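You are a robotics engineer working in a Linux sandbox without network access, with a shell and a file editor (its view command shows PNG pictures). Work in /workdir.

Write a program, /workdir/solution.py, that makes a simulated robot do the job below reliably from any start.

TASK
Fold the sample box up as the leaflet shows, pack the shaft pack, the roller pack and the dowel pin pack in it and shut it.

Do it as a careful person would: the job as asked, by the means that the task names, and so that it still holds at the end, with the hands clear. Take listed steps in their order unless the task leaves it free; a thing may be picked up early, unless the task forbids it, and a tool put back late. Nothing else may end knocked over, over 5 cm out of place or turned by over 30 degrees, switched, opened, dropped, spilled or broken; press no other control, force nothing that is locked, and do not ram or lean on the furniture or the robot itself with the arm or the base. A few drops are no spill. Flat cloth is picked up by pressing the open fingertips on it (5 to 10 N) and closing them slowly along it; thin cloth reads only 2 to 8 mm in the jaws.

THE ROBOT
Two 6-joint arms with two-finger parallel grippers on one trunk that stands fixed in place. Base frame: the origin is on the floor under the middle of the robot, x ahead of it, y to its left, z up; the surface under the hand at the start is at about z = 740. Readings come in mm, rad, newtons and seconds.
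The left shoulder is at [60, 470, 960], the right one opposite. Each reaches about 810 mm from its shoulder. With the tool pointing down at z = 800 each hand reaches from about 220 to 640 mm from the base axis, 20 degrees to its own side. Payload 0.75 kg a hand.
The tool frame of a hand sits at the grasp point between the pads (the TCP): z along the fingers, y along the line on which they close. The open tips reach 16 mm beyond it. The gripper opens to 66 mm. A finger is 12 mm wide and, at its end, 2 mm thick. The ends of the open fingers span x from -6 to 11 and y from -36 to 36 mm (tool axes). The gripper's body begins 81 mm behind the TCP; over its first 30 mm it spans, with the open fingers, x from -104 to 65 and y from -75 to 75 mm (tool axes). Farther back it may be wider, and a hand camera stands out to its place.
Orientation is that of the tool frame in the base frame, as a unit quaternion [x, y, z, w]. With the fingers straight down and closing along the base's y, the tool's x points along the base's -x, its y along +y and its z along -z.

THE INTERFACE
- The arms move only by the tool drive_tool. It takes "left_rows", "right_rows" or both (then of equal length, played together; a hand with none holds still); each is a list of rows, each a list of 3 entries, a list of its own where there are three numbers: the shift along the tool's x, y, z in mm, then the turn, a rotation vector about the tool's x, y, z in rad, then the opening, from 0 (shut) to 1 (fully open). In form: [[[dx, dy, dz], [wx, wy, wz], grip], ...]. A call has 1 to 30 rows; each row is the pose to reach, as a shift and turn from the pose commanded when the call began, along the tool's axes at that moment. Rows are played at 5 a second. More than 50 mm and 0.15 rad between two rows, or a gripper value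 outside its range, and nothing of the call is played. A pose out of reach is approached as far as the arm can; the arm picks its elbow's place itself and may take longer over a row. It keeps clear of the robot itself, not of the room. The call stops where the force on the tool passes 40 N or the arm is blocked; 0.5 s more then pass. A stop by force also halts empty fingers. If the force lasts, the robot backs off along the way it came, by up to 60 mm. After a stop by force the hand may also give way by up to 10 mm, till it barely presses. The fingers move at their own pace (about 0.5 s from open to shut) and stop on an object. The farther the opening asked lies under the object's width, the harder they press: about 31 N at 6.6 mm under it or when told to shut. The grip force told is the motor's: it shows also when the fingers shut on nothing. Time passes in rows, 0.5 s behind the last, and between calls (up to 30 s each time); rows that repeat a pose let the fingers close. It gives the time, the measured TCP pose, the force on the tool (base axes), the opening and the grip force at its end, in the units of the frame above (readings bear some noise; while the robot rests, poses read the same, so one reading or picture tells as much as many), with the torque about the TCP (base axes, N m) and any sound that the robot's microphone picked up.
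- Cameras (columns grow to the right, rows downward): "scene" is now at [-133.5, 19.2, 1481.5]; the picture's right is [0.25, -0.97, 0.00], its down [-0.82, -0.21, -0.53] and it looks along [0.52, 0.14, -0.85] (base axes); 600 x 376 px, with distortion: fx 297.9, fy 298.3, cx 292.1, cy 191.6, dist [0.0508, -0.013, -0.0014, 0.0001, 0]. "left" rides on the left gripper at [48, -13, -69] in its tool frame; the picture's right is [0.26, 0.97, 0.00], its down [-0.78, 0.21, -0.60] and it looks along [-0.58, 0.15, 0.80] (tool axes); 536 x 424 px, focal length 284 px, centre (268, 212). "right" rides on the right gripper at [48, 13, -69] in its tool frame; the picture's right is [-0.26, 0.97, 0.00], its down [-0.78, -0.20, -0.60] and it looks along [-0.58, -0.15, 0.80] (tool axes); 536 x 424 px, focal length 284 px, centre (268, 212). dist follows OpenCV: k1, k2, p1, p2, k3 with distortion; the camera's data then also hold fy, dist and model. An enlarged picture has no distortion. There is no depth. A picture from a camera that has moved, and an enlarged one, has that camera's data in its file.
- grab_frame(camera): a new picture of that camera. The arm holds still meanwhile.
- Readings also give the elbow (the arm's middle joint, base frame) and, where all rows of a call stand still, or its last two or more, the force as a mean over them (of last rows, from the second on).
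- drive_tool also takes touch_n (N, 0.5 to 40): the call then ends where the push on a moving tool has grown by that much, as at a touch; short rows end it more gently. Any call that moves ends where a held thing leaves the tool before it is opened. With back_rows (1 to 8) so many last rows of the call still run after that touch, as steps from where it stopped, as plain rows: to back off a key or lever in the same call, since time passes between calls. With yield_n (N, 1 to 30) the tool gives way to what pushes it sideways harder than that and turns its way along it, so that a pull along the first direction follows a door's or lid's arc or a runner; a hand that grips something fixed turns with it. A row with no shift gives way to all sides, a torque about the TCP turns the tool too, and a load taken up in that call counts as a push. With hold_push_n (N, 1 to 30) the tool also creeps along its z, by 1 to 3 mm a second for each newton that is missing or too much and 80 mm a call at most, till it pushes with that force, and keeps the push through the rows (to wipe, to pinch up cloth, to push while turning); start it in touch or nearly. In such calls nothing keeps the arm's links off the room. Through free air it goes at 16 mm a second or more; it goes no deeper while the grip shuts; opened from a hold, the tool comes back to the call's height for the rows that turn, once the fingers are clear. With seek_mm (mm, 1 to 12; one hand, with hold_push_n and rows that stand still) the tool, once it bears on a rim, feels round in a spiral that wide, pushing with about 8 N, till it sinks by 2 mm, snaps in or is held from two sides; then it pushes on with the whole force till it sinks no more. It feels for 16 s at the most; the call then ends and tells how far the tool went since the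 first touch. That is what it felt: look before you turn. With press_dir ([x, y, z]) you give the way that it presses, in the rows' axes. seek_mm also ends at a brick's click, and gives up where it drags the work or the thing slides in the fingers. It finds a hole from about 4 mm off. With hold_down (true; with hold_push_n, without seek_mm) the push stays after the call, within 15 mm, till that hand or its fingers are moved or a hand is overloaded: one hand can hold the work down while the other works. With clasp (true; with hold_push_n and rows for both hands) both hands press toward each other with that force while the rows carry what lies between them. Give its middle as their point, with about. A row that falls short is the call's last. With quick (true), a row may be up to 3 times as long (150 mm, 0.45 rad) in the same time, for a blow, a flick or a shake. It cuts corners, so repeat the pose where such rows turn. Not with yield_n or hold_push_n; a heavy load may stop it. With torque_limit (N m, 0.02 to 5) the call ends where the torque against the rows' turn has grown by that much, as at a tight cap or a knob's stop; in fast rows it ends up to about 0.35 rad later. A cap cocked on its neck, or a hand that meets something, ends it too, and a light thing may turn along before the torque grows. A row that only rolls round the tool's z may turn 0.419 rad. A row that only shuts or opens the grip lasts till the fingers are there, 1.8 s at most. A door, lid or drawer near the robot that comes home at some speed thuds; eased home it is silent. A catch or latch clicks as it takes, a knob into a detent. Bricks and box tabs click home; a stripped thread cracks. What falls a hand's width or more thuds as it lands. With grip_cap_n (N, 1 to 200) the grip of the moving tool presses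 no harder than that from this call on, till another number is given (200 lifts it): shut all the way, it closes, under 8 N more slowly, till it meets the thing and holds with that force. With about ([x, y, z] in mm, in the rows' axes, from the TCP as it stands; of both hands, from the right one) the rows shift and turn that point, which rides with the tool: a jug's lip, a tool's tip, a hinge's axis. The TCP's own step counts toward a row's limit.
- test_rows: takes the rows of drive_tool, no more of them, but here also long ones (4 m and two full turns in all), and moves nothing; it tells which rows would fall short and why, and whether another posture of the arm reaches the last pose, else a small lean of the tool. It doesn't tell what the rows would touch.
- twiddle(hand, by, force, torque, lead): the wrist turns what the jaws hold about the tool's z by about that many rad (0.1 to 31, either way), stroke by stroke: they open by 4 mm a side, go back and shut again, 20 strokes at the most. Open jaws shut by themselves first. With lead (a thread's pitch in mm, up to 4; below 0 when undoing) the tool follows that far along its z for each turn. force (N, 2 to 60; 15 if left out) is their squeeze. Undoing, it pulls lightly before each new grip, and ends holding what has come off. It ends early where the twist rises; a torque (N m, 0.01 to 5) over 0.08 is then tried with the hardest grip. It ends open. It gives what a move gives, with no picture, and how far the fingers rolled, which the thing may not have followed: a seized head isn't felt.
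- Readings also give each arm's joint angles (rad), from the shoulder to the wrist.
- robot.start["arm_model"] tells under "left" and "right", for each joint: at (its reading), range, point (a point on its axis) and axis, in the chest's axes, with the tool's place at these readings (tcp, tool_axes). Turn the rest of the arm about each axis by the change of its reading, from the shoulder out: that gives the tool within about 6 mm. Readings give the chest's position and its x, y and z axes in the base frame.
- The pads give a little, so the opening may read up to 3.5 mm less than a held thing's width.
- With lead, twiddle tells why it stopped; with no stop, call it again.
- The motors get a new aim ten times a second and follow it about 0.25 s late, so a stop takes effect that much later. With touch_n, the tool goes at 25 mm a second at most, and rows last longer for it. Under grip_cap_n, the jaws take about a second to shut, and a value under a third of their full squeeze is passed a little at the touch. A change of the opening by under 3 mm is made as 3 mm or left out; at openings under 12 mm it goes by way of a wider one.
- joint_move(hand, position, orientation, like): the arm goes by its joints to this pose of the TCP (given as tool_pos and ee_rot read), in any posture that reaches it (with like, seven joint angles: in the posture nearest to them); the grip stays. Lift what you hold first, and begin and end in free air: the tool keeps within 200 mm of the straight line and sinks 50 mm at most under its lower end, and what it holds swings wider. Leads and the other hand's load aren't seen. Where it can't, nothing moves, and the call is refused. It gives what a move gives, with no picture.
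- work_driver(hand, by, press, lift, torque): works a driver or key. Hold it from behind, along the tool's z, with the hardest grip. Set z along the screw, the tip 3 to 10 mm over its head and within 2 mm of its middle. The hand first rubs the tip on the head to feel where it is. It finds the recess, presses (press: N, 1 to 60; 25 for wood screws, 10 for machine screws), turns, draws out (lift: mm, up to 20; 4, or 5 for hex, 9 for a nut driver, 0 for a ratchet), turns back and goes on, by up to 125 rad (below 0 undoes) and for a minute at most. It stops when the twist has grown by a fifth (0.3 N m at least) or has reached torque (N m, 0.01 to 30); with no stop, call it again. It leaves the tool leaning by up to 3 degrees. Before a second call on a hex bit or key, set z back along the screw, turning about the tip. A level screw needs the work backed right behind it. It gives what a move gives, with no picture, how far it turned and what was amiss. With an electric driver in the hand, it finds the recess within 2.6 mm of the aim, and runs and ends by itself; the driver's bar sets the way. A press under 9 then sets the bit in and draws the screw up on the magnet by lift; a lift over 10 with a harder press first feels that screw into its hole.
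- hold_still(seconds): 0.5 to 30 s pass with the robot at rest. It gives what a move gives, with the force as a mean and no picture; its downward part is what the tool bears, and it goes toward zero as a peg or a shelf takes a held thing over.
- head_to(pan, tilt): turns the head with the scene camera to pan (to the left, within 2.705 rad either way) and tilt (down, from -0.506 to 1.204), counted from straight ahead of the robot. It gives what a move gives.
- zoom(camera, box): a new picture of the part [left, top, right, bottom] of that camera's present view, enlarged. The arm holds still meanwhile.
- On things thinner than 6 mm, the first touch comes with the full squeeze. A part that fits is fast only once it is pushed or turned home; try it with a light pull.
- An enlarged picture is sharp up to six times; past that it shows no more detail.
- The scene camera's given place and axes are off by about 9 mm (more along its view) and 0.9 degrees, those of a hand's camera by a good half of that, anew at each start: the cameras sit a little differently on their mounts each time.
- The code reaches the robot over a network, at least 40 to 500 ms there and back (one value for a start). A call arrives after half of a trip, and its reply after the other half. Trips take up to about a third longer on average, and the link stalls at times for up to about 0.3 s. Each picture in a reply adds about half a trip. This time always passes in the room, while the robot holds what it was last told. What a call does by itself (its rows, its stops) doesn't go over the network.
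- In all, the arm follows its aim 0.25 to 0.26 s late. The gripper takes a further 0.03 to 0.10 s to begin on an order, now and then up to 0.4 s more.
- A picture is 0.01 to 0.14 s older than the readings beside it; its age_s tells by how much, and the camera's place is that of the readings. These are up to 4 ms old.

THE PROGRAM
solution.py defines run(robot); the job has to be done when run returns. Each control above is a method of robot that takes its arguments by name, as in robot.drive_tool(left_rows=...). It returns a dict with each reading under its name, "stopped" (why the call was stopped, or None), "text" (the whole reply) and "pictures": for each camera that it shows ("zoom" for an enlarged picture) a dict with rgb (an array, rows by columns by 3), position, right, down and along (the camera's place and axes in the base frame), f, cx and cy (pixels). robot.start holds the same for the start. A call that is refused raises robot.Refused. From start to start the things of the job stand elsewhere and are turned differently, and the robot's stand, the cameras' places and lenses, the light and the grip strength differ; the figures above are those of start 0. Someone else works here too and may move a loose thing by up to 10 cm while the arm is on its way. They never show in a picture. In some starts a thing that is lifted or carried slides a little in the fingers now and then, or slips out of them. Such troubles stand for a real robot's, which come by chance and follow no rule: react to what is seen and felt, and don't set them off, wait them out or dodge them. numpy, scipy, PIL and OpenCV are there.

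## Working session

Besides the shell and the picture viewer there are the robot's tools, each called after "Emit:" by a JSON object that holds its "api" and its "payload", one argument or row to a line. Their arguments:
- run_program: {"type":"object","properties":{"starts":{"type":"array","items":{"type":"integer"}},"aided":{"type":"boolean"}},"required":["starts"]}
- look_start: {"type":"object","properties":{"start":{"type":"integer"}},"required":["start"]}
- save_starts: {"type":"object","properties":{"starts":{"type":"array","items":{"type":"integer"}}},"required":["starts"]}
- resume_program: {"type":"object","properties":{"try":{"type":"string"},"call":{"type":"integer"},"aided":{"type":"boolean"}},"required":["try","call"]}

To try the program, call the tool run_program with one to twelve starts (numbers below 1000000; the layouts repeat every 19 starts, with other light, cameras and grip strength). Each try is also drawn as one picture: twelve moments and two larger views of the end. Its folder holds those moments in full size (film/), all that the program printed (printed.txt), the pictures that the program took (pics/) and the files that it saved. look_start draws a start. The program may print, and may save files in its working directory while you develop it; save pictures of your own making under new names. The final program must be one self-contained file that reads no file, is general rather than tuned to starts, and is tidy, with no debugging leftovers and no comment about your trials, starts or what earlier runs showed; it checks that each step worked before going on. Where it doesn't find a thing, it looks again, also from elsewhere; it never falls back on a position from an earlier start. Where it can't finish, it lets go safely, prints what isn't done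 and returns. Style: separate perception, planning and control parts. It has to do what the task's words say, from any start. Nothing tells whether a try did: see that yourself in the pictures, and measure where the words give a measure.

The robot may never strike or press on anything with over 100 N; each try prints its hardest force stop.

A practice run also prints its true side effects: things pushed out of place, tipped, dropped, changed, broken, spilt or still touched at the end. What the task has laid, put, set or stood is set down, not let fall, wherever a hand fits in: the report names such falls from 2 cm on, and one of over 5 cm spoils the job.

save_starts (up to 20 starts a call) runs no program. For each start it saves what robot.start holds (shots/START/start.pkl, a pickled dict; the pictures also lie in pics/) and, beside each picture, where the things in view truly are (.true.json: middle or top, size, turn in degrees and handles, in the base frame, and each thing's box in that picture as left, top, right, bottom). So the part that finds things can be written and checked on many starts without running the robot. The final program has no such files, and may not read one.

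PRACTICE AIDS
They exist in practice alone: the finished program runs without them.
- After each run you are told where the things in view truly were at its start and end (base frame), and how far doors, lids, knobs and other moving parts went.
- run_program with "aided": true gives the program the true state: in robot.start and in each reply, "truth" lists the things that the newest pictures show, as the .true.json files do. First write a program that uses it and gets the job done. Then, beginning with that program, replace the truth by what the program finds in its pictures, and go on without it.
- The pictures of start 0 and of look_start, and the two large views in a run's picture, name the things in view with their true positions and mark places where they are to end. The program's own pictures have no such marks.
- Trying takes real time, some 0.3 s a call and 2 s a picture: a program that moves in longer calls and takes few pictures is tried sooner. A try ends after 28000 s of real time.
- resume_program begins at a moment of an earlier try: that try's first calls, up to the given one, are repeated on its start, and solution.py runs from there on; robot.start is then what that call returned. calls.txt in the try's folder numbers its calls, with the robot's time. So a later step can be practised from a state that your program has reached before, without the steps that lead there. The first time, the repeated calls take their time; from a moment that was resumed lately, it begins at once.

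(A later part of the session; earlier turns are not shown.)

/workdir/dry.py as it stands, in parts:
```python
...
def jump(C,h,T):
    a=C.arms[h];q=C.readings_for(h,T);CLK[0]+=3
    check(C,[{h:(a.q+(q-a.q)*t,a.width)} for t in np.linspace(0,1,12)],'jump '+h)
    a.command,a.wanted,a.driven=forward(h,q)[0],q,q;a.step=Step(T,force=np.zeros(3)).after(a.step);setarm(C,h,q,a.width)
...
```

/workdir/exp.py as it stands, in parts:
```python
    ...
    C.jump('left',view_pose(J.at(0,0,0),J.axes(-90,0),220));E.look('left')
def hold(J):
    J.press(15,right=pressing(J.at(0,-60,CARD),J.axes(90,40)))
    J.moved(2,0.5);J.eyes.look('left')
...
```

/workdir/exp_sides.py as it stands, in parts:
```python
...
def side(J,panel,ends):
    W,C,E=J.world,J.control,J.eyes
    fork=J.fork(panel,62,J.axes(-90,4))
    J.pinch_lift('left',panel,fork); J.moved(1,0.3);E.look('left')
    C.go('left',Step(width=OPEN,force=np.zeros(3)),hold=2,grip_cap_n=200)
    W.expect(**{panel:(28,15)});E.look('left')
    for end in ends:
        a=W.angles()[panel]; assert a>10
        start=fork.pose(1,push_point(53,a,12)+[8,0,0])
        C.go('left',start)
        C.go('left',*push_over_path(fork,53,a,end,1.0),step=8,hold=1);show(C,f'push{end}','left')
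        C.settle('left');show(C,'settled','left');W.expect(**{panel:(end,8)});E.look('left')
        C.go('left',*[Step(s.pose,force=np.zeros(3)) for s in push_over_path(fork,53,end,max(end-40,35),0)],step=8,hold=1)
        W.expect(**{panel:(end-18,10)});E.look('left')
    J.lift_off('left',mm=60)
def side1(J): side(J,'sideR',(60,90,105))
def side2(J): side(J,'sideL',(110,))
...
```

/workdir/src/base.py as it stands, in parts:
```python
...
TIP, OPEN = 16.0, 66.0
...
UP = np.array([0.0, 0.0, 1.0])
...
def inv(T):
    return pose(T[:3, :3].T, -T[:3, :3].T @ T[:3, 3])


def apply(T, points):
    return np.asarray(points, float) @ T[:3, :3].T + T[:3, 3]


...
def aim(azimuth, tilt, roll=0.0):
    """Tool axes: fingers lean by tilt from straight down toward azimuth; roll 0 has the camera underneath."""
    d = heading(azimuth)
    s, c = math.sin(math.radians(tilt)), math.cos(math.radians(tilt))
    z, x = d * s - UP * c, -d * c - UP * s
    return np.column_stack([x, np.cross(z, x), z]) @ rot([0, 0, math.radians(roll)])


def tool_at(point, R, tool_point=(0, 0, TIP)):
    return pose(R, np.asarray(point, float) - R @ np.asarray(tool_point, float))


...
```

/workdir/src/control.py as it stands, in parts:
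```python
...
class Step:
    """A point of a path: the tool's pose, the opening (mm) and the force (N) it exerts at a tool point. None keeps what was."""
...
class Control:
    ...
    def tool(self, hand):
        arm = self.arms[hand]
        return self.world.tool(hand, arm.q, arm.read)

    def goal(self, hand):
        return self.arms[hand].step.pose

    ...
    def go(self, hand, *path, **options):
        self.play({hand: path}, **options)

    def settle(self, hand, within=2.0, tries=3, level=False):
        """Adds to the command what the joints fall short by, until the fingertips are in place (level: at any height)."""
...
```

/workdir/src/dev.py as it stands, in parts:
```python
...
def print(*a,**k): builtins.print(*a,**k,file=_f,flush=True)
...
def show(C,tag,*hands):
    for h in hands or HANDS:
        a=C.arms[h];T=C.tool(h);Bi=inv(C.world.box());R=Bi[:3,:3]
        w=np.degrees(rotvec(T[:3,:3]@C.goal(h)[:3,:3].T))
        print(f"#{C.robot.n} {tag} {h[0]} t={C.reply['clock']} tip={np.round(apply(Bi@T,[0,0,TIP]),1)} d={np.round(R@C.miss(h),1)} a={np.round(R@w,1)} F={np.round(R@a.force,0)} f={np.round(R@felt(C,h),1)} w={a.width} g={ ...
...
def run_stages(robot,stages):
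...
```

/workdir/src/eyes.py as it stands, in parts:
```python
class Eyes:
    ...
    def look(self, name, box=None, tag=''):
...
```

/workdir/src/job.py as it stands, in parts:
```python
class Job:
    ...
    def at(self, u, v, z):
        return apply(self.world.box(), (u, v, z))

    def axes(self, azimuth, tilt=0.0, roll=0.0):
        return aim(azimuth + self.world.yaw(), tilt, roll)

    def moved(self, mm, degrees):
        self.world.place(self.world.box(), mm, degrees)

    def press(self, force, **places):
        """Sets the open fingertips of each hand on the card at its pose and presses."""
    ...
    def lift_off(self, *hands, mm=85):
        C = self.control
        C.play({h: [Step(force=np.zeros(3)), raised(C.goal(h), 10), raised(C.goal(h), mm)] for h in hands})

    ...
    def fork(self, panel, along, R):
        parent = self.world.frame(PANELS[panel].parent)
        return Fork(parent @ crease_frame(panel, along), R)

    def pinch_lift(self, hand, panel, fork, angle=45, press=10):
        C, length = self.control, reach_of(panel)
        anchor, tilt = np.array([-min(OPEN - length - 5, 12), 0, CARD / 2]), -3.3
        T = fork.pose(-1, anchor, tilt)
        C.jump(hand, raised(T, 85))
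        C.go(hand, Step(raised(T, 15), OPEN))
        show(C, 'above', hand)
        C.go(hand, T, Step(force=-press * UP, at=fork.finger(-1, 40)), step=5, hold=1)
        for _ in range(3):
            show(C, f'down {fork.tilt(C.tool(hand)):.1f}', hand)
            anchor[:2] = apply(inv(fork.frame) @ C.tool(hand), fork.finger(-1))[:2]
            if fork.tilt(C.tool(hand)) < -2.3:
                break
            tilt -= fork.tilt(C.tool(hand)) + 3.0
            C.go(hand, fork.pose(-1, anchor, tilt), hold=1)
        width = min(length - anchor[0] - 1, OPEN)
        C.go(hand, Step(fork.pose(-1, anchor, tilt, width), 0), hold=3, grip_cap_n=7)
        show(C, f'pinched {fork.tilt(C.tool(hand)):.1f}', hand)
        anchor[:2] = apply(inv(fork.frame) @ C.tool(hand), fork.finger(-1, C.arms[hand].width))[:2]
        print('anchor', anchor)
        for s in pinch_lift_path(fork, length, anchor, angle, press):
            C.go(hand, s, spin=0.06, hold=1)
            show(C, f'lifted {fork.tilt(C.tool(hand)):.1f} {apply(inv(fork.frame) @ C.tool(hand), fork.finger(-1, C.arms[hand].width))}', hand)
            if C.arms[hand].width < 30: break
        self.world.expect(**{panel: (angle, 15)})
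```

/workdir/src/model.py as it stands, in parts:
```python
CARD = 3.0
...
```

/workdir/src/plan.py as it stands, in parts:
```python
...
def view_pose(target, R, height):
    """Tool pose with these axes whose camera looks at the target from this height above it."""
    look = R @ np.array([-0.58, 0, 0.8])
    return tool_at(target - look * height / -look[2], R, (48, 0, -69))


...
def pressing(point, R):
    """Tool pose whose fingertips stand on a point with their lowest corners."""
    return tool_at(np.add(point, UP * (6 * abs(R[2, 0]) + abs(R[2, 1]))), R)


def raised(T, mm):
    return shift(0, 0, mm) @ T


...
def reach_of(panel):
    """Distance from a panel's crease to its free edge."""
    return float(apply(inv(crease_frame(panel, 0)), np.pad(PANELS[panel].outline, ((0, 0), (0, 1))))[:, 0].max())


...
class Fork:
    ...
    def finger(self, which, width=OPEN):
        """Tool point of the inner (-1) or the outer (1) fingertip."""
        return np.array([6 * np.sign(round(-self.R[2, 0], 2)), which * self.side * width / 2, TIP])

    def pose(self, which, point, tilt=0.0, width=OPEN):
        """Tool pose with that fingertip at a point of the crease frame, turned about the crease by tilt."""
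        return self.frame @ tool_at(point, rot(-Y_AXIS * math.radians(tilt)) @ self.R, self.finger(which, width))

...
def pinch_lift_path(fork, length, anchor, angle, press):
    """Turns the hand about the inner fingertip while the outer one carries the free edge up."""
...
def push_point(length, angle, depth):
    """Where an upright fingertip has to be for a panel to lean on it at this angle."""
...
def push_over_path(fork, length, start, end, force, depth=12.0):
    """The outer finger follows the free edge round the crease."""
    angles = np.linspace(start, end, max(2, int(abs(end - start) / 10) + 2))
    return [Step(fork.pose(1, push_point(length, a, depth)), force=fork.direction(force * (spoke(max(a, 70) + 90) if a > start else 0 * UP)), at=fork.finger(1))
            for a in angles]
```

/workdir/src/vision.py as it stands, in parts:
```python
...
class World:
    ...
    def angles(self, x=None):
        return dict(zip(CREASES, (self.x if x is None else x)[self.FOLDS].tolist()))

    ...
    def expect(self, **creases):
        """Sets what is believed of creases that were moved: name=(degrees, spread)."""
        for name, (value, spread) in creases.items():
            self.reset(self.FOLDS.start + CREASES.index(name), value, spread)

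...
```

```bash
cd /workdir; cat runs/016*/log.txt | cut -c1-200
```

```text
--- cap 5 press 10 angle 13 spin 0.11
down t=61.5 tilt=-2.8 A=[-8.66  0.55  2.04] B=[56.46  0.35 -1.18] w=65.2 g=0.0
pinch t=63.0 tilt=-2.6 A=[-5.48  1.56  1.71] B=[52.46  1.09 -0.88] w=58.0 g=5.3
unload t=64.1 tilt=-1.8 A=[-5.45  1.66  1.68] B=[52.52  1.08 -0.16] w=58.0 g=5.8
lift t=65.4 tilt=9.0 A=[-5.52  1.93  1.79] B=[51.47  1.68 10.83] w=57.7 g=5.5
[384.0, 65.0, 741.0] 3.0 0 sideR=13
wait t=67.9 tilt=9.1 A=[-5.7   1.99  1.76] B=[51.28  1.89 10.86] w=57.7 g=4.8
[384.0, 65.0, 741.0] 3.0 0 sideR=13
wait t=70.3 tilt=9.1 A=[-5.8   2.09  1.76] B=[51.18  2.   10.86] w=57.7 g=4.4
[384.0, 65.0, 741.0] 3.0 0 sideR=13
wait t=72.8 tilt=9.1 A=[-5.79  2.19  1.76] B=[51.18  2.1  10.86] w=57.7 g=5.0
[384.0, 65.0, 741.0] 3.0 0 sideR=13
wait t=75.2 tilt=9.1 A=[-5.89  2.16  1.76] B=[51.08  2.13 10.86] w=57.7 g=5.0
  #62  left s=0.87 n=102 z=1 [383.   61.8] 2.8  | T [384.0, 65.0, 741.0] 3.0 0 
--- cap 7 press 10 angle 13 spin 0.11
down t=81.1 tilt=-2.8 A=[-8.86  1.24  1.97] B=[55.46  1.66 -1.14] w=64.4 g=0.0
pinch t=82.6 tilt=-2.6 A=[-5.68  1.7   1.84] B=[52.26  1.55 -0.77] w=58.0 g=5.6
unload t=83.7 tilt=-1.8 A=[-5.93  1.59  1.84] B=[52.04  1.49 -0.  ] w=58.0 g=5.4
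lift t=85.5 tilt=9.1 A=[-5.95  1.62  1.98] B=[50.72  1.62 11.09] w=57.4 g=5.8
[384.0, 65.0, 741.0] 3.0 0 sideR=13
wait t=88.0 tilt=9.0 A=[-6.07  1.68  2.03] B=[50.62  1.66 11.05] w=57.4 g=5.8
[384.0, 65.0, 741.0] 3.0 0 sideR=13
wait t=90.5 tilt=9.0 A=[-6.06  1.75  2.02] B=[50.62  1.79 11.05] w=57.4 g=5.4
[383.0, 65.0, 741.0] 3.0 0 sideR=13
wait t=92.9 tilt=9.0 A=[-6.16  1.85  2.02] B=[50.53  1.89 11.05] w=57.4 g=5.7
[383.0, 65.0, 741.0] 3.0 0 sideR=13
wait t=95.3 tilt=9.1 A=[-6.26  1.73  1.99] B=[50.41  1.9  11.09] w=57.4 g=5.8
  #78  left s=0.87 n=103 z=0 [382.8  61.8] 3.0  | T [383.0, 64.0, 741.0] 3.0 0 
--- cap 12 press 18 angle 13 spin 0.11
down t=101.6 tilt=-2.8 A=[-9.4   0.87  2.03] B=[54.32  0.91 -1.13] w=63.8 g=0.1
pinch t=103.1 tilt=-2.6 A=[-7.17  1.03  1.96] B=[51.67  1.01 -0.76] w=58.9 g=11.9
unload t=104.2 tilt=-1.7 A=[-6.97  1.03  1.96] B=[51.6   0.9   0.25] w=58.6 g=11.7
lift t=105.5 tilt=8.3 A=[-6.95  1.03  1.99] B=[50.74  0.98 10.37] w=58.3 g=11.1
[383.0, 64.0, 741.0] 3.0 0 sideR=13
wait t=107.9 tilt=8.4 A=[-7.09  1.07  1.93] B=[50.58  1.18 10.45] w=58.3 g=10.8
[383.0, 64.0, 741.0] 3.0 0 sideR=13
wait t=110.5 tilt=8.4 A=[-7.2   1.2   1.95] B=[50.48  1.3  10.43] w=58.3 g=10.4
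[383.0, 64.0, 741.0] 3.0 0 sideR=13
wait t=113.0 tilt=8.4 A=[-7.3   1.24  1.93] B=[50.38  1.41 10.45] w=58.3 g=10.4
[383.0, 64.0, 741.0] 3.0 0 sideR=12
wait t=115.4 tilt=8.4 A=[-7.39  1.34  1.93] B=[50.28  1.51 10.45] w=58.3 g=10.2
  #94  left s=0.87 n=103 z=0 [382.3  61.6] 3.3  | T [383.0, 64.0, 741.0] 4.0 0 
--- cap 5 press 10 angle 32 spin 0.11
down t=121.8 tilt=-3.1 A=[-9.5   1.9   2.44] B=[55.11  2.52 -1.07] w=64.7 g=0.0
pinch t=123.8 tilt=-2.7 A=[-1.05  7.    1.86] B=[50.19  6.77 -0.59] w=51.3 g=5.8
unload t=124.9 tilt=-2.2 A=[-0.87  6.96  1.82] B=[50.1   6.77 -0.09] w=51.0 g=5.0
lift t=127.8 tilt=26.8 A=[1.44 8.51 2.73] B=[18.03  9.06 11.11] w=18.6 g=0.0
  #102  left s=0.87 n=99 z=4 [380.1  62.4] 4.7  | T [380.0, 65.0, 741.0] 5.0 0 
--- cap 7 press 12 angle 32 spin 0.11
down t=134.6 tilt=-3.1 A=[-8.54  1.41  2.45] B=[55.47  1.72 -1.03] w=64.1 g=0.1
pinch t=136.1 tilt=-2.7 A=[-4.13  1.87  1.95] B=[51.81  1.86 -0.67] w=56.0 g=6.0
unload t=137.2 tilt=-1.6 A=[-4.07  1.92  1.88] B=[51.91  1.9   0.35] w=56.0 g=5.8
lift t=140.3 tilt=24.7 A=[-2.62  3.9   3.17] B=[16.9   4.72 12.16] w=21.5 g=0.1
  #110  left s=0.86 n=100 z=1 [379.   62.5] 5.3 sideR=3 | T [379.0, 65.0, 741.0] 6.0 0 sideR=3
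--- cap 12 press 18 angle 32 spin 0.11
down t=147.2 tilt=-2.7 A=[-9.11  1.37  1.94] B=[55.22  1.58 -1.14] w=64.4 g=0.0
pinch t=148.7 tilt=-2.6 A=[-5.63  2.13  1.93] B=[51.41  1.83 -0.7 ] w=57.1 g=8.0
unload t=149.8 tilt=-1.3 A=[-4.06  2.54  1.73] B=[51.02  1.95  0.49] w=55.1 g=12.1
lift t=151.7 tilt=24.8 A=[-3.81  6.55  3.16] B=[40.63  8.86 23.67] w=49.0 g=11.4
[376.0, 66.0, 741.0] 8.0 0 sideR=30
wait t=154.2 tilt=24.8 A=[-3.94  6.67  3.24] B=[40.46  9.04 23.82] w=49.0 g=10.6
  #120  left s=0.82 n=93 z=8 [376.1  63.5] 7.5 sideR=11 | T [376.0, 66.0, 741.0] 8.0 0 sideR=11
== checkpoint tests call 120 t=157.7
```

```bash
cd /workdir
python3 - <<'E'
s=open('src/job.py').read()
a=s.index('    def pinch_lift(')
s=s[:a]+'''    def pinch_lift(self, hand, panel, fork, angle=45, press=20):
        C, length = self.control, reach_of(panel)
        anchor, tilt = np.array([-min(OPEN - length - 4, 13), 0, CARD / 2]), -3.3
        T = fork.pose(-1, anchor, tilt)
        A = lambda s=-1: apply(inv(fork.frame) @ C.tool(hand), fork.finger(s, C.arms[hand].width))
        say = lambda t: print(f'{t} t={C.reply["clock"]} tilt={fork.tilt(C.tool(hand)):.1f} A={A()} B={A(1)} w={C.arms[hand].width} g={C.reply[hand+"_grasp_force"]} F={C.arms[hand].force}')
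        C.jump(hand, raised(T, 85))
        C.go(hand, Step(raised(T, 15), OPEN))
        C.go(hand, T, Step(force=-press * UP, at=fork.finger(-1, 50)), step=5, hold=1)
        for _ in range(3):
            say('down')
            anchor[:2] = A()[:2]
            if fork.tilt(C.tool(hand)) < -2.3:
                break
            tilt -= fork.tilt(C.tool(hand)) + 3.0
            C.go(hand, fork.pose(-1, anchor, tilt), hold=1)
        width = min(length - anchor[0] - 1, OPEN)
        C.go(hand, Step(fork.pose(-1, anchor, tilt, width), 0), hold=3, grip_cap_n=6)
        say('pinched')
        anchor[:2] = A()[:2]
        C.go(hand, *pinch_lift_path(fork, length, anchor, angle, press), spin=0.1)
        say('lifted')
        self.world.expect(**{panel: (angle, 15)})
'''
open('src/job.py','w').write(s)
s=open('exp_sides.py').read()
s=s.replace("J.axes(-90,4)","J.axes(-90,7)").replace("(60,90,105)","(70,95,112,130)").replace("J.moved(1,0.3)","J.moved(3,1.5)")
s=s.replace("    for end in ends:\n","    for end in ends:\n        fork=J.fork(panel,62,J.axes(-90,7));J.moved(1,0.5)\n").replace("max(end-40,35)","max(end-50,35)").replace("(end-18,10)","(end-22,12)")
open('exp.py','w').write(s)
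E
./mk exp.py 14 hold
```

```text
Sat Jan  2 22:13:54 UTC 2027
resume runs/014_start10 call 45
```

Emit:
{"api": "resume_program", "payload": {
  "try": "runs/014_start10",
  "call": 45,
  "aided": true
}}

```text
start 10: the program ran to its end; ended at 71 s after 9 calls; force stops 0; side effects: samples is still touched; picture: runs/017_start10/film.png
truly, at the start (base frame, mm): sample box middle [347.0, 102.0, 741.0], turned -10.0 degrees; shaft pack middle [576.0, -216.0, 752.0], turned 97.0 degrees; sample box inside top [348.0, 104.0, 743.0], turned -10.0 degrees; roller pack middle [481.0, -209.0, 754.0], turned 160.0 degrees; dowel pin pack middle [258.0, -245.0, 750.0], turned -124.0 degrees; sample box back wall middle [366.0, 209.0, 741.0], turned to -0.0 degrees (shut 90.0, open 0.0); sample box left side middle [226.0, 124.0, 741.0], turned to 0.0 degrees (shut 90.0, open 0.0); sample box front wall middle [328.0, -4.0, 741.0], turned to -0.0 degrees (shut 90.0, open 0.0); sample box right side middle [469.0, 81.0, 741.0], turned to 0.0 degrees (shut 90.0, open 0.0); sample box left back ear middle [245.0, 229.0, 741.0], turned to 0.0 degrees (shut 90.0, open 0.0); sample box wall top middle [323.0, -34.0, 741.0], turned to -0.0 degrees (shut 90.0, open 0.0); sample box left front ear middle [207.0, 18.0, 741.0], turned to -0.0 degrees (shut 90.0, open 0.0); sample box right back ear middle [487.0, 187.0, 741.0], turned to 0.0 degrees (shut 90.0, open 0.0); sample box inner wall middle [318.0, -63.0, 741.0], turned to -0.0 degrees (shut 90.0, open 0.0); sample box right front ear middle [450.0, -25.0, 741.0], turned to -0.0 degrees (shut 90.0, open 0.0); sample box lid middle [384.0, 310.0, 741.0], turned to 0.0 degrees (shut 90.0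, open 0.0)
truly, at the end (base frame, mm): sample box middle [384.0, 65.0, 741.0], turned 3.0 degrees; shaft pack middle [576.0, -216.0, 752.0], turned 97.0 degrees; sample box inside top [384.0, 66.0, 743.0], turned 3.0 degrees; roller pack middle [481.0, -209.0, 754.0], turned 160.0 degrees; dowel pin pack middle [258.0, -245.0, 750.0], turned -124.0 degrees; sample box front wall middle [390.0, -44.0, 742.0], turned to 0.0 degrees (shut 90.0, open 0.0); sample box right back ear middle [501.0, 178.0, 742.0], turned to 0.0 degrees (shut 90.0, open 0.0); sample box wall top middle [391.0, -73.0, 742.0], turned to -0.0 degrees (shut 90.0, open 0.0); sample box right side middle [507.0, 71.0, 742.0], turned to 0.0 degrees (shut 90.0, open 0.0); sample box inner wall middle [393.0, -103.0, 742.0], turned to 0.0 degrees (shut 90.0, open 0.0); sample box back wall middle [378.0, 173.0, 742.0], turned to 0.0 degrees (shut 90.0, open 0.0); sample box right front ear middle [512.0, -36.0, 742.0], turned to 0.0 degrees (shut 90.0, open 0.0); sample box left front ear middle [267.0, -49.0, 742.0], turned to 0.0 degrees (shut 90.0, open 0.0); sample box left side middle [261.0, 58.0, 742.0], turned to 0.0 degrees (shut 90.0, open 0.0); sample box right lid wing middle [485.0, 285.0, 742.0], turned to 0.0 degrees (shut 90.0, open 0.0); sample box lid middle [373.0, 276.0, 742.0], turned to -0.0 degrees (shut 90.0, open 0.0)
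truly, parts that move: sample box back wall turns from 90 (shut) to 0 (open) degrees: -0 at the start, -0 to -0 on the way, 0 at the end; sample box left side turns from 90 (shut) to 0 (open) degrees: 0 at the start, 0 to 0 on the way, 0 at the end; sample box front wall turns from 90 (shut) to 0 (open) degrees: -0 at the start, -0 to -0 on the way, 0 at the end; sample box right side turns from 90 (shut) to 0 (open) degrees: 0 at the start, 0 to 0.1 on the way, 0 at the end; sample box left back ear turns from 90 (shut) to 0 (open) degrees: 0 at the start, 0 to 0 on the way, 0 at the end; sample box wall top turns from 90 (shut) to 0 (open) degrees: -0 at the start, -0 to -0 on the way, -0 at the end; sample box left front ear turns from 90 (shut) to 0 (open) degrees: -0 at the start, -0 to -0 on the way, 0 at the end; sample box right back ear turns from 90 (shut) to 0 (open) degrees: 0 at the start, 0 to 0 on the way, 0 at the end
```

```bash
cd /workdir; cat runs/017*/log.txt | cut -c1-200
```

```text
down t=62.1 tilt=-2.1 A=[-8.59  2.37  1.78] B=[57.46  1.66 -0.68] w=66.1 g=0.0 F=[-0.6 -2.  31.1]
down t=63.2 tilt=-2.5 A=[-7.74  2.83  1.9 ] B=[57.39  1.51 -0.95] w=65.2 g=0.1 F=[-12.3   6.8  24.9]
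pinched t=64.7 tilt=-2.2 A=[-7.33  2.94  1.9 ] B=[52.92  1.74 -0.36] w=60.3 g=6.6 F=[ 5.07 -6.09 13.46]
lifted t=68.1 tilt=33.7 A=[-7.01  4.14  3.17] B=[-1.03  4.56  7.17] w=7.2 g=0.2 F=[ 0.5 -2.8  5.6]
  #52  left s=0.59 n=15 z=0 [382.3  61.9] 2.3 sideR=37 | T [384.0, 65.0, 741.0] 3.0 0 
  #54  left s=0.81 n=84 z=5 [383.5  62.3] 2.7  | T [384.0, 65.0, 741.0] 3.0 0 
Traceback (most recent call last):
  File "solution.py", line 932, in run_stages
    f(J); checkpoint(J,f.__name__)
    ~^^^
  File "solution.py", line 977, in side1
    def side1(J): side(J,'sideR',(70,95,112,130))
                  ~~~~^^^^^^^^^^^^^^^^^^^^^^^^^^^
  File "solution.py", line 969, in side
    a=W.angles()[panel]; assert a>10
                                ^^^^
AssertionError

#54 fail l t=70.3 tip=[112.2  56.5  28.1] d=[ 1.2 -1.3  5.6] a=[-0.1 -0.4 -0.3] F=[-1.  1. -2.] f=[ 2.6 -2.2 -3. ] w=66.1 g=0.0
#54 fail r t=70.3 tip=[ -1.7 -60.8   8.3] d=[-0.7 -1.6  1.4] a=[-1.3 -0.7  0.5] F=[ 4.  5. 23.] f=[ 0.3  0.  -7.2] w=65.8 g=0.0
```

```bash
cd /workdir && python3 - <<'E'
s=open('src/job.py').read()
a=s.index('    def pinch_lift(')
s=s[:a]+'''    def pinch_lift(self, hand, panel, fork, angle=48, press=20):
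        C, length = self.control, reach_of(panel)
        anchor, tilt = np.array([-min(OPEN - length - 4, 13), 0, CARD / 2]), -3.3
        T = fork.pose(-1, anchor, tilt)
        A = lambda s=-1: apply(inv(fork.frame) @ C.tool(hand), fork.finger(s, C.arms[hand].width))
        say = lambda t: print(f'{t} t={C.reply["clock"]} tilt={fork.tilt(C.tool(hand)):.1f} A={A()} B={A(1)} w={C.arms[hand].width} g={C.reply[hand+"_grasp_force"]} F={C.arms[hand].force}')
        C.jump(hand, raised(T, 85))
        C.go(hand, Step(raised(T, 15), OPEN))
        C.go(hand, T, Step(force=-press * UP, at=fork.finger(-1, 50)), step=5, hold=1)
        for _ in range(3):
            say('down')
            anchor[:2] = A()[:2]
            if fork.tilt(C.tool(hand)) < -2.3:
                break
            tilt -= fork.tilt(C.tool(hand)) + 3.0
            C.go(hand, fork.pose(-1, anchor, tilt), hold=1)
        width = min(length - anchor[0] - 1, OPEN)
        C.go(hand, Step(fork.pose(-1, anchor, tilt, width), 0), hold=2, grip_cap_n=11)
        say('pinched')
        anchor[:2] = A()[:2]
        C.go(hand, Step(fork.pose(-1, anchor, -2.6, C.arms[hand].width), at=fork.finger(-1, width)), hold=1, grip_cap_n=7)
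        say('unloaded')
        C.go(hand, *pinch_lift_path(fork, length, anchor, angle, press), spin=0.1)
        say('lifted')
        held = C.arms[hand].width > length - 10
        C.go(hand, Step(width=OPEN, force=np.zeros(3)), raised(C.goal(hand), 5), hold=1, grip_cap_n=200)
        C.go(hand, raised(C.goal(hand), 50))
        self.moved(4, 2)
        self.world.expect(**{panel: (angle - 22, 10) if held else (5, 8)})
        return held
'''
open('src/job.py','w').write(s)
s=open('exp_sides.py').read()
a=s.index('def hold(')
s=s[:a]+'''def lifts(J):
    J.control.jump('right',tool_at([360,-200,900],aim(80,30)))
    for panel in ('sideR','sideL'):
        for k in range(3):
            ok=J.pinch_lift('left',panel,J.fork(panel,20,J.axes(-90)));J.eyes.look('left')
            if ok:break
    J.control.jump('left',view_pose(J.at(0,0,0),J.axes(-90,0),220));J.eyes.look('left')
def hold(J):
    J.press(20,right=pressing(J.at(0,-60,CARD),J.axes(90,40)))
    J.moved(2,0.5);J.eyes.look('left')
def side(J,panel,ends):
    W,C,E=J.world,J.control,J.eyes
    for k,end in enumerate(ends):
        fork=J.fork(panel,50,J.axes(-90,15))
        a=W.angles()[panel]; assert a>10
        start=fork.pose(1,push_point(53,a,12)+[8,0,0])
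        if not k: C.jump('left',raised(start,70))
        C.go('left',start)
        C.go('left',*push_over_path(fork,53,a,end,1.5),step=8,hold=1);show(C,f'push{end}','left')
        C.settle('left');show(C,'settled','left');W.expect(**{panel:(end,8)});J.moved(1,0.5);E.look('left')
        C.go('left',*[Step(s.pose,force=np.zeros(3)) for s in push_over_path(fork,53,end,max(end-55,35),0)],step=8,hold=1)
        W.expect(**{panel:(end-25,12)});J.moved(1,0.5);E.look('left')
    J.lift_off('left',mm=60)
def side1(J): side(J,'sideR',(70,95,112))
def side2(J): side(J,'sideL',(125,))
def run(robot): run_stages(robot,[calib,drag,lifts,hold,side1,side2])
'''
open('exp.py','w').write(s)
E
cat > dr <<'E'
#!/bin/bash
cd /workdir; python3 dry.py "$@" | grep -v "^[a-z_0-9]*:[0-9]* go [a-z+]* {\('fing-[a-zA-Z]*': -\?[0-9],\? \?\)*}"
E
chmod +x dr; ./mk exp.py; ./dr; ./mk exp.py 14 drag
```

```text
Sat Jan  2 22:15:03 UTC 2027
== checkpoint calib call 0 t=0.0
== checkpoint drag call 0 t=0.0
pinch_lift:842 jump left {'margin': 3}
pinch_lift:843 go left {'margin': 3}
pinch_lift:844 go left {'margin': 0, 'fing-base': 0, 'fing-sideR': 4}
pinch_lift:853 go left {'margin': 2, 'fing-base': 0, 'fing-sideR': 0}
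pinch_lift:856 go left {'margin': 4, 'fing-base': 0, 'fing-sideR': -1}
pinch_lift:858 go left {'margin': 11, 'fing-base': 1, 'fing-sideR': 2}
== checkpoint lifts call 0 t=0.0
== checkpoint hold call 0 t=0.0
side:983 go left {'fing-sideR': -1, 'hands': 21}
side:985 go left {'fing-sideR': 0, 'hands': 21}
== checkpoint side1 call 0 t=0.0
side:983 go left {'fing-sideL': -1, 'hands': 17}
side:985 go left {'fing-sideL': 0, 'hands': 17}
== checkpoint side2 call 0 t=0.0
sim s 149
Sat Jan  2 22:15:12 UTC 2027
resume runs/014_start10 call 41
```

Emit:
{"api": "resume_program", "payload": {
  "try": "runs/014_start10",
  "call": 41,
  "aided": true
}}

```text
start 10: the program ran to its end; ended at 102 s after 31 calls; force stops 0; side effects: none; picture: runs/018_start10/film.png
truly, at the start (base frame, mm): sample box middle [347.0, 102.0, 741.0], turned -10.0 degrees; shaft pack middle [576.0, -216.0, 752.0], turned 97.0 degrees; sample box inside top [348.0, 104.0, 743.0], turned -10.0 degrees; roller pack middle [481.0, -209.0, 754.0], turned 160.0 degrees; dowel pin pack middle [258.0, -245.0, 750.0], turned -124.0 degrees; sample box back wall middle [366.0, 209.0, 741.0], turned to -0.0 degrees (shut 90.0, open 0.0); sample box left side middle [226.0, 124.0, 741.0], turned to 0.0 degrees (shut 90.0, open 0.0); sample box front wall middle [328.0, -4.0, 741.0], turned to -0.0 degrees (shut 90.0, open 0.0); sample box right side middle [469.0, 81.0, 741.0], turned to 0.0 degrees (shut 90.0, open 0.0); sample box left back ear middle [245.0, 229.0, 741.0], turned to 0.0 degrees (shut 90.0, open 0.0); sample box wall top middle [323.0, -34.0, 741.0], turned to -0.0 degrees (shut 90.0, open 0.0); sample box left front ear middle [207.0, 18.0, 741.0], turned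 to -0.0 degrees (shut 90.0, open 0.0); sample box right back ear middle [487.0, 187.0, 741.0], turned to 0.0 degrees (shut 90.0, open 0.0); sample box inner wall middle [318.0, -63.0, 741.0], turned to -0.0 degrees (shut 90.0, open 0.0); sample box right front ear middle [450.0, -25.0, 741.0], turned to -0.0 degrees (shut 90.0, open 0.0); sample box lid middle [384.0, 310.0, 741.0], turned to 0.0 degrees (shut 90.0, open 0.0)
truly, at the end (base frame, mm): sample box middle [371.0, 66.0, 742.0], turned 7.0 degrees; shaft pack middle [576.0, -216.0, 752.0], turned 97.0 degrees; sample box inside top [371.0, 67.0, 743.0], turned 7.0 degrees; roller pack middle [481.0, -209.0, 754.0], turned 160.0 degrees; dowel pin pack middle [258.0, -245.0, 750.0], turned -124.0 degrees; sample box left side middle [249.0, 50.0, 742.0], turned to 0.0 degrees (shut 90.0, open 0.0); sample box left back ear middle [235.0, 156.0, 742.0], turned to 0.0 degrees (shut 90.0, open 0.0); sample box left front ear middle [263.0, -57.0, 742.0], turned to 0.0 degrees (shut 90.0, open 0.0); sample box back wall middle [357.0, 173.0, 742.0], turned to 0.0 degrees (shut 90.0, open 0.0); sample box front wall middle [385.0, -42.0, 742.0], turned to 0.2 degrees (shut 90.0, open 0.0); sample box left lid wing middle [232.0, 264.0, 742.0], turned to 0.0 degrees (shut 90.0, open 0.0); sample box wall top middle [389.0, -72.0, 742.0], turned to -0.0 degrees (shut 90.0, open 0.0); sample box inner wall middle [393.0, -101.0, 742.0], turned to 0.0 degrees (shut 90.0, open 0.0); sample box lid middle [344.0, 275.0, 742.0], turned to -0.0 degrees (shut 90.0, open 0.0); sample box right side middle [493.0, 81.0, 748.0], turned to 13.6 degrees (shut 90.0, open 0.0); sample box right back ear middle [479.0, 188.0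, 748.0], turned to 0.1 degrees (shut 90.0, open 0.0)
truly, parts that move: sample box back wall turns from 90 (shut) to 0 (open) degrees: -0 at the start, -0 to -0 on the way, 0 at the end; sample box left side turns from 90 (shut) to 0 (open) degrees: 0 at the start, 0 to 0 on the way, 0 at the end; sample box front wall turns from 90 (shut) to 0 (open) degrees: -0 at the start, -0 to 0.2 on the way, 0.2 at the end; sample box right side turns from 90 (shut) to 0 (open) degrees: 0 at the start, 0 to 13.6 on the way, 13.6 at the end; sample box left back ear turns from 90 (shut) to 0 (open) degrees: 0 at the start, 0 to 0 on the way, 0 at the end; sample box wall top turns from 90 (shut) to 0 (open) degrees: -0 at the start, -0.1 to -0 on the way, -0 at the end; sample box left front ear turns from 90 (shut) to 0 (open) degrees: -0 at the start, -0 to -0 on the way, 0 at the end; sample box right back ear turns from 90 (shut) to 0 (open) degrees: 0 at the start, 0 to 0.1 on the way, 0.1 at the end
```

```bash
cd /workdir; cat runs/018*/log.txt | cut -c1-200
```

```text
down t=59.2 tilt=-2.3 A=[-7.46  1.47  1.9 ] B=[58.58  1.65 -0.79] w=66.1 g=0.0 F=[-10.2   8.3  26.8]
pinched t=60.5 tilt=-2.4 A=[-7.27  1.38  1.81] B=[53.28  1.39 -0.7 ] w=60.6 g=9.8 F=[ 8.35 -8.64 15.14]
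unloaded t=61.6 tilt=-1.8 A=[-7.29  1.35  1.74] B=[53.58  1.34 -0.14] w=60.9 g=6.4 F=[ 9.1 -8.4 14.5]
lifted t=65.0 tilt=34.8 A=[-8.1   4.46  3.16] B=[-3.13  5.05  6.65] w=6.1 g=0.0 F=[ 2.7 -3.5 10. ]
  #51  left s=0.87 n=73 z=1 [380.3  63.6] 3.3  | T [380.0, 67.0, 742.0] 3.0 0 
down t=73.9 tilt=-2.4 A=[-7.86  1.01  1.96] B=[58.18  1.02 -0.77] w=66.1 g=0.2 F=[-0.3 -1.  27.4]
pinched t=75.2 tilt=-2.4 A=[-6.99  1.17  1.91] B=[51.86  1.03 -0.52] w=58.9 g=10.2 F=[ 8.32 -8.75 15.44]
unloaded t=76.3 tilt=-1.7 A=[-7.08  1.24  1.95] B=[52.1   1.14  0.22] w=59.2 g=6.7 F=[ 7.8 -8.  15. ]
lifted t=80.1 tilt=34.8 A=[-7.88  4.38  2.81] B=[-7.88  4.38  2.81] w=0.0 g=4.0 F=[ 2.8 -2.9  8.3]
  #60  left s=0.87 n=77 z=1 [377.6  63.7] 4.9 sideR=3 | T [377.0, 67.0, 742.0] 5.0 0 sideR=2
down t=89.1 tilt=-2.3 A=[-8.71  1.71  1.77] B=[57.34  2.06 -0.93] w=66.1 g=0.3 F=[ 5.5 -5.3 32.2]
pinched t=90.4 tilt=-2.4 A=[-8.16  1.94  2.05] B=[51.78  1.7  -0.48] w=60.0 g=10.0 F=[ 9.01 -9.33 13.85]
unloaded t=91.4 tilt=-1.7 A=[-8.21  1.98  2.05] B=[51.76  1.76  0.28] w=60.0 g=6.2 F=[ 9.4 -9.7 13.5]
lifted t=94.5 tilt=34.7 A=[-12.56   5.37   3.2 ] B=[24.49 10.62 29.09] w=45.5 g=0.0 F=[ 6.4 -4.2 15.2]
  #69  left s=0.86 n=73 z=4 [372.6  62.8] 7.1 sideR=14 | T [371.0, 66.0, 742.0] 7.0 0 sideR=14
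   EXTRA 72 [('left hand out of reach, approached as far as the arm can', "row 2 (row 2: the arm would meet the robot's body; short by 7.0 mm and 0.0 rad)")]
Traceback (most recent call last):
  File "solution.py", line 939, in run_stages
    f(J); checkpoint(J,f.__name__)
    ~^^^
  File "solution.py", line 969, in lifts
    ok=J.pinch_lift('left',panel,J.fork(panel,20,J.axes(-90)));J.eyes.look('left')
  File "solution.py", line 844, in pinch_lift
    C.go(hand, T, Step(force=-press * UP, at=fork.finger(-1, 50)), step=5, hold=1)
    ~~~~^^^^^^^^^^^^^^^^^^^^^^^^^^^^^^^^^^^^^^^^^^^^^^^^^^^^^^^^^^^^^^^^^^^^^^^^^^
  File "solution.py", line 584, in go
    self.play({hand: path}, **options)
    ~~~~~~~~~^^^^^^^^^^^^^^^^^^^^^^^^^
  File "solution.py", line 901, in g
    fn(self,*a,**k)
    ~~^^^^^^^^^^^^^
  File "solution.py", line 617, in play
    raise Stopped(trouble)
<run_path>.Stopped: row 2 (row 2: the arm would meet the robot's body; short by 7.0 mm and 0.0 rad)

#72 fail l t=102.0 tip=[-121.5   21.9   13.9] d=[0. 0. 0.] a=[0. 0. 0.] F=[-0. -2.  4.] f=[ 0.4 -0.3 -0.3] w=65.5 g=0.1
#72 fail r t=102.0 tip=[ -45.5 -261.1  158.6] d=[-0.7 -1.9 -1.4] a=[-0.1  0.  -0.2] F=[ 8.  3. -2.] f=[-0.5 -0.2  0.5] w=66.1 g=0.1
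```

```bash
cd /workdir && ls && wc -l src/*.py exp.py
```

```text
__pycache__
blank_rect.png
cal14.pkl
cal7.pkl
devdraw.py
devutil.py
dr
dry.py
exp.py
exp_sides.py
mk
mont.py
pics
runs
shots
solution.py
src
start0
t1.py
t2.py
t3.py
t4.py
t5.py
t6.py
t7.py
  125 src/base.py
  165 src/control.py
   76 src/dev.py
   48 src/eyes.py
   81 src/job.py
   90 src/model.py
   95 src/plan.py
  261 src/vision.py
   48 exp.py
  989 total
```

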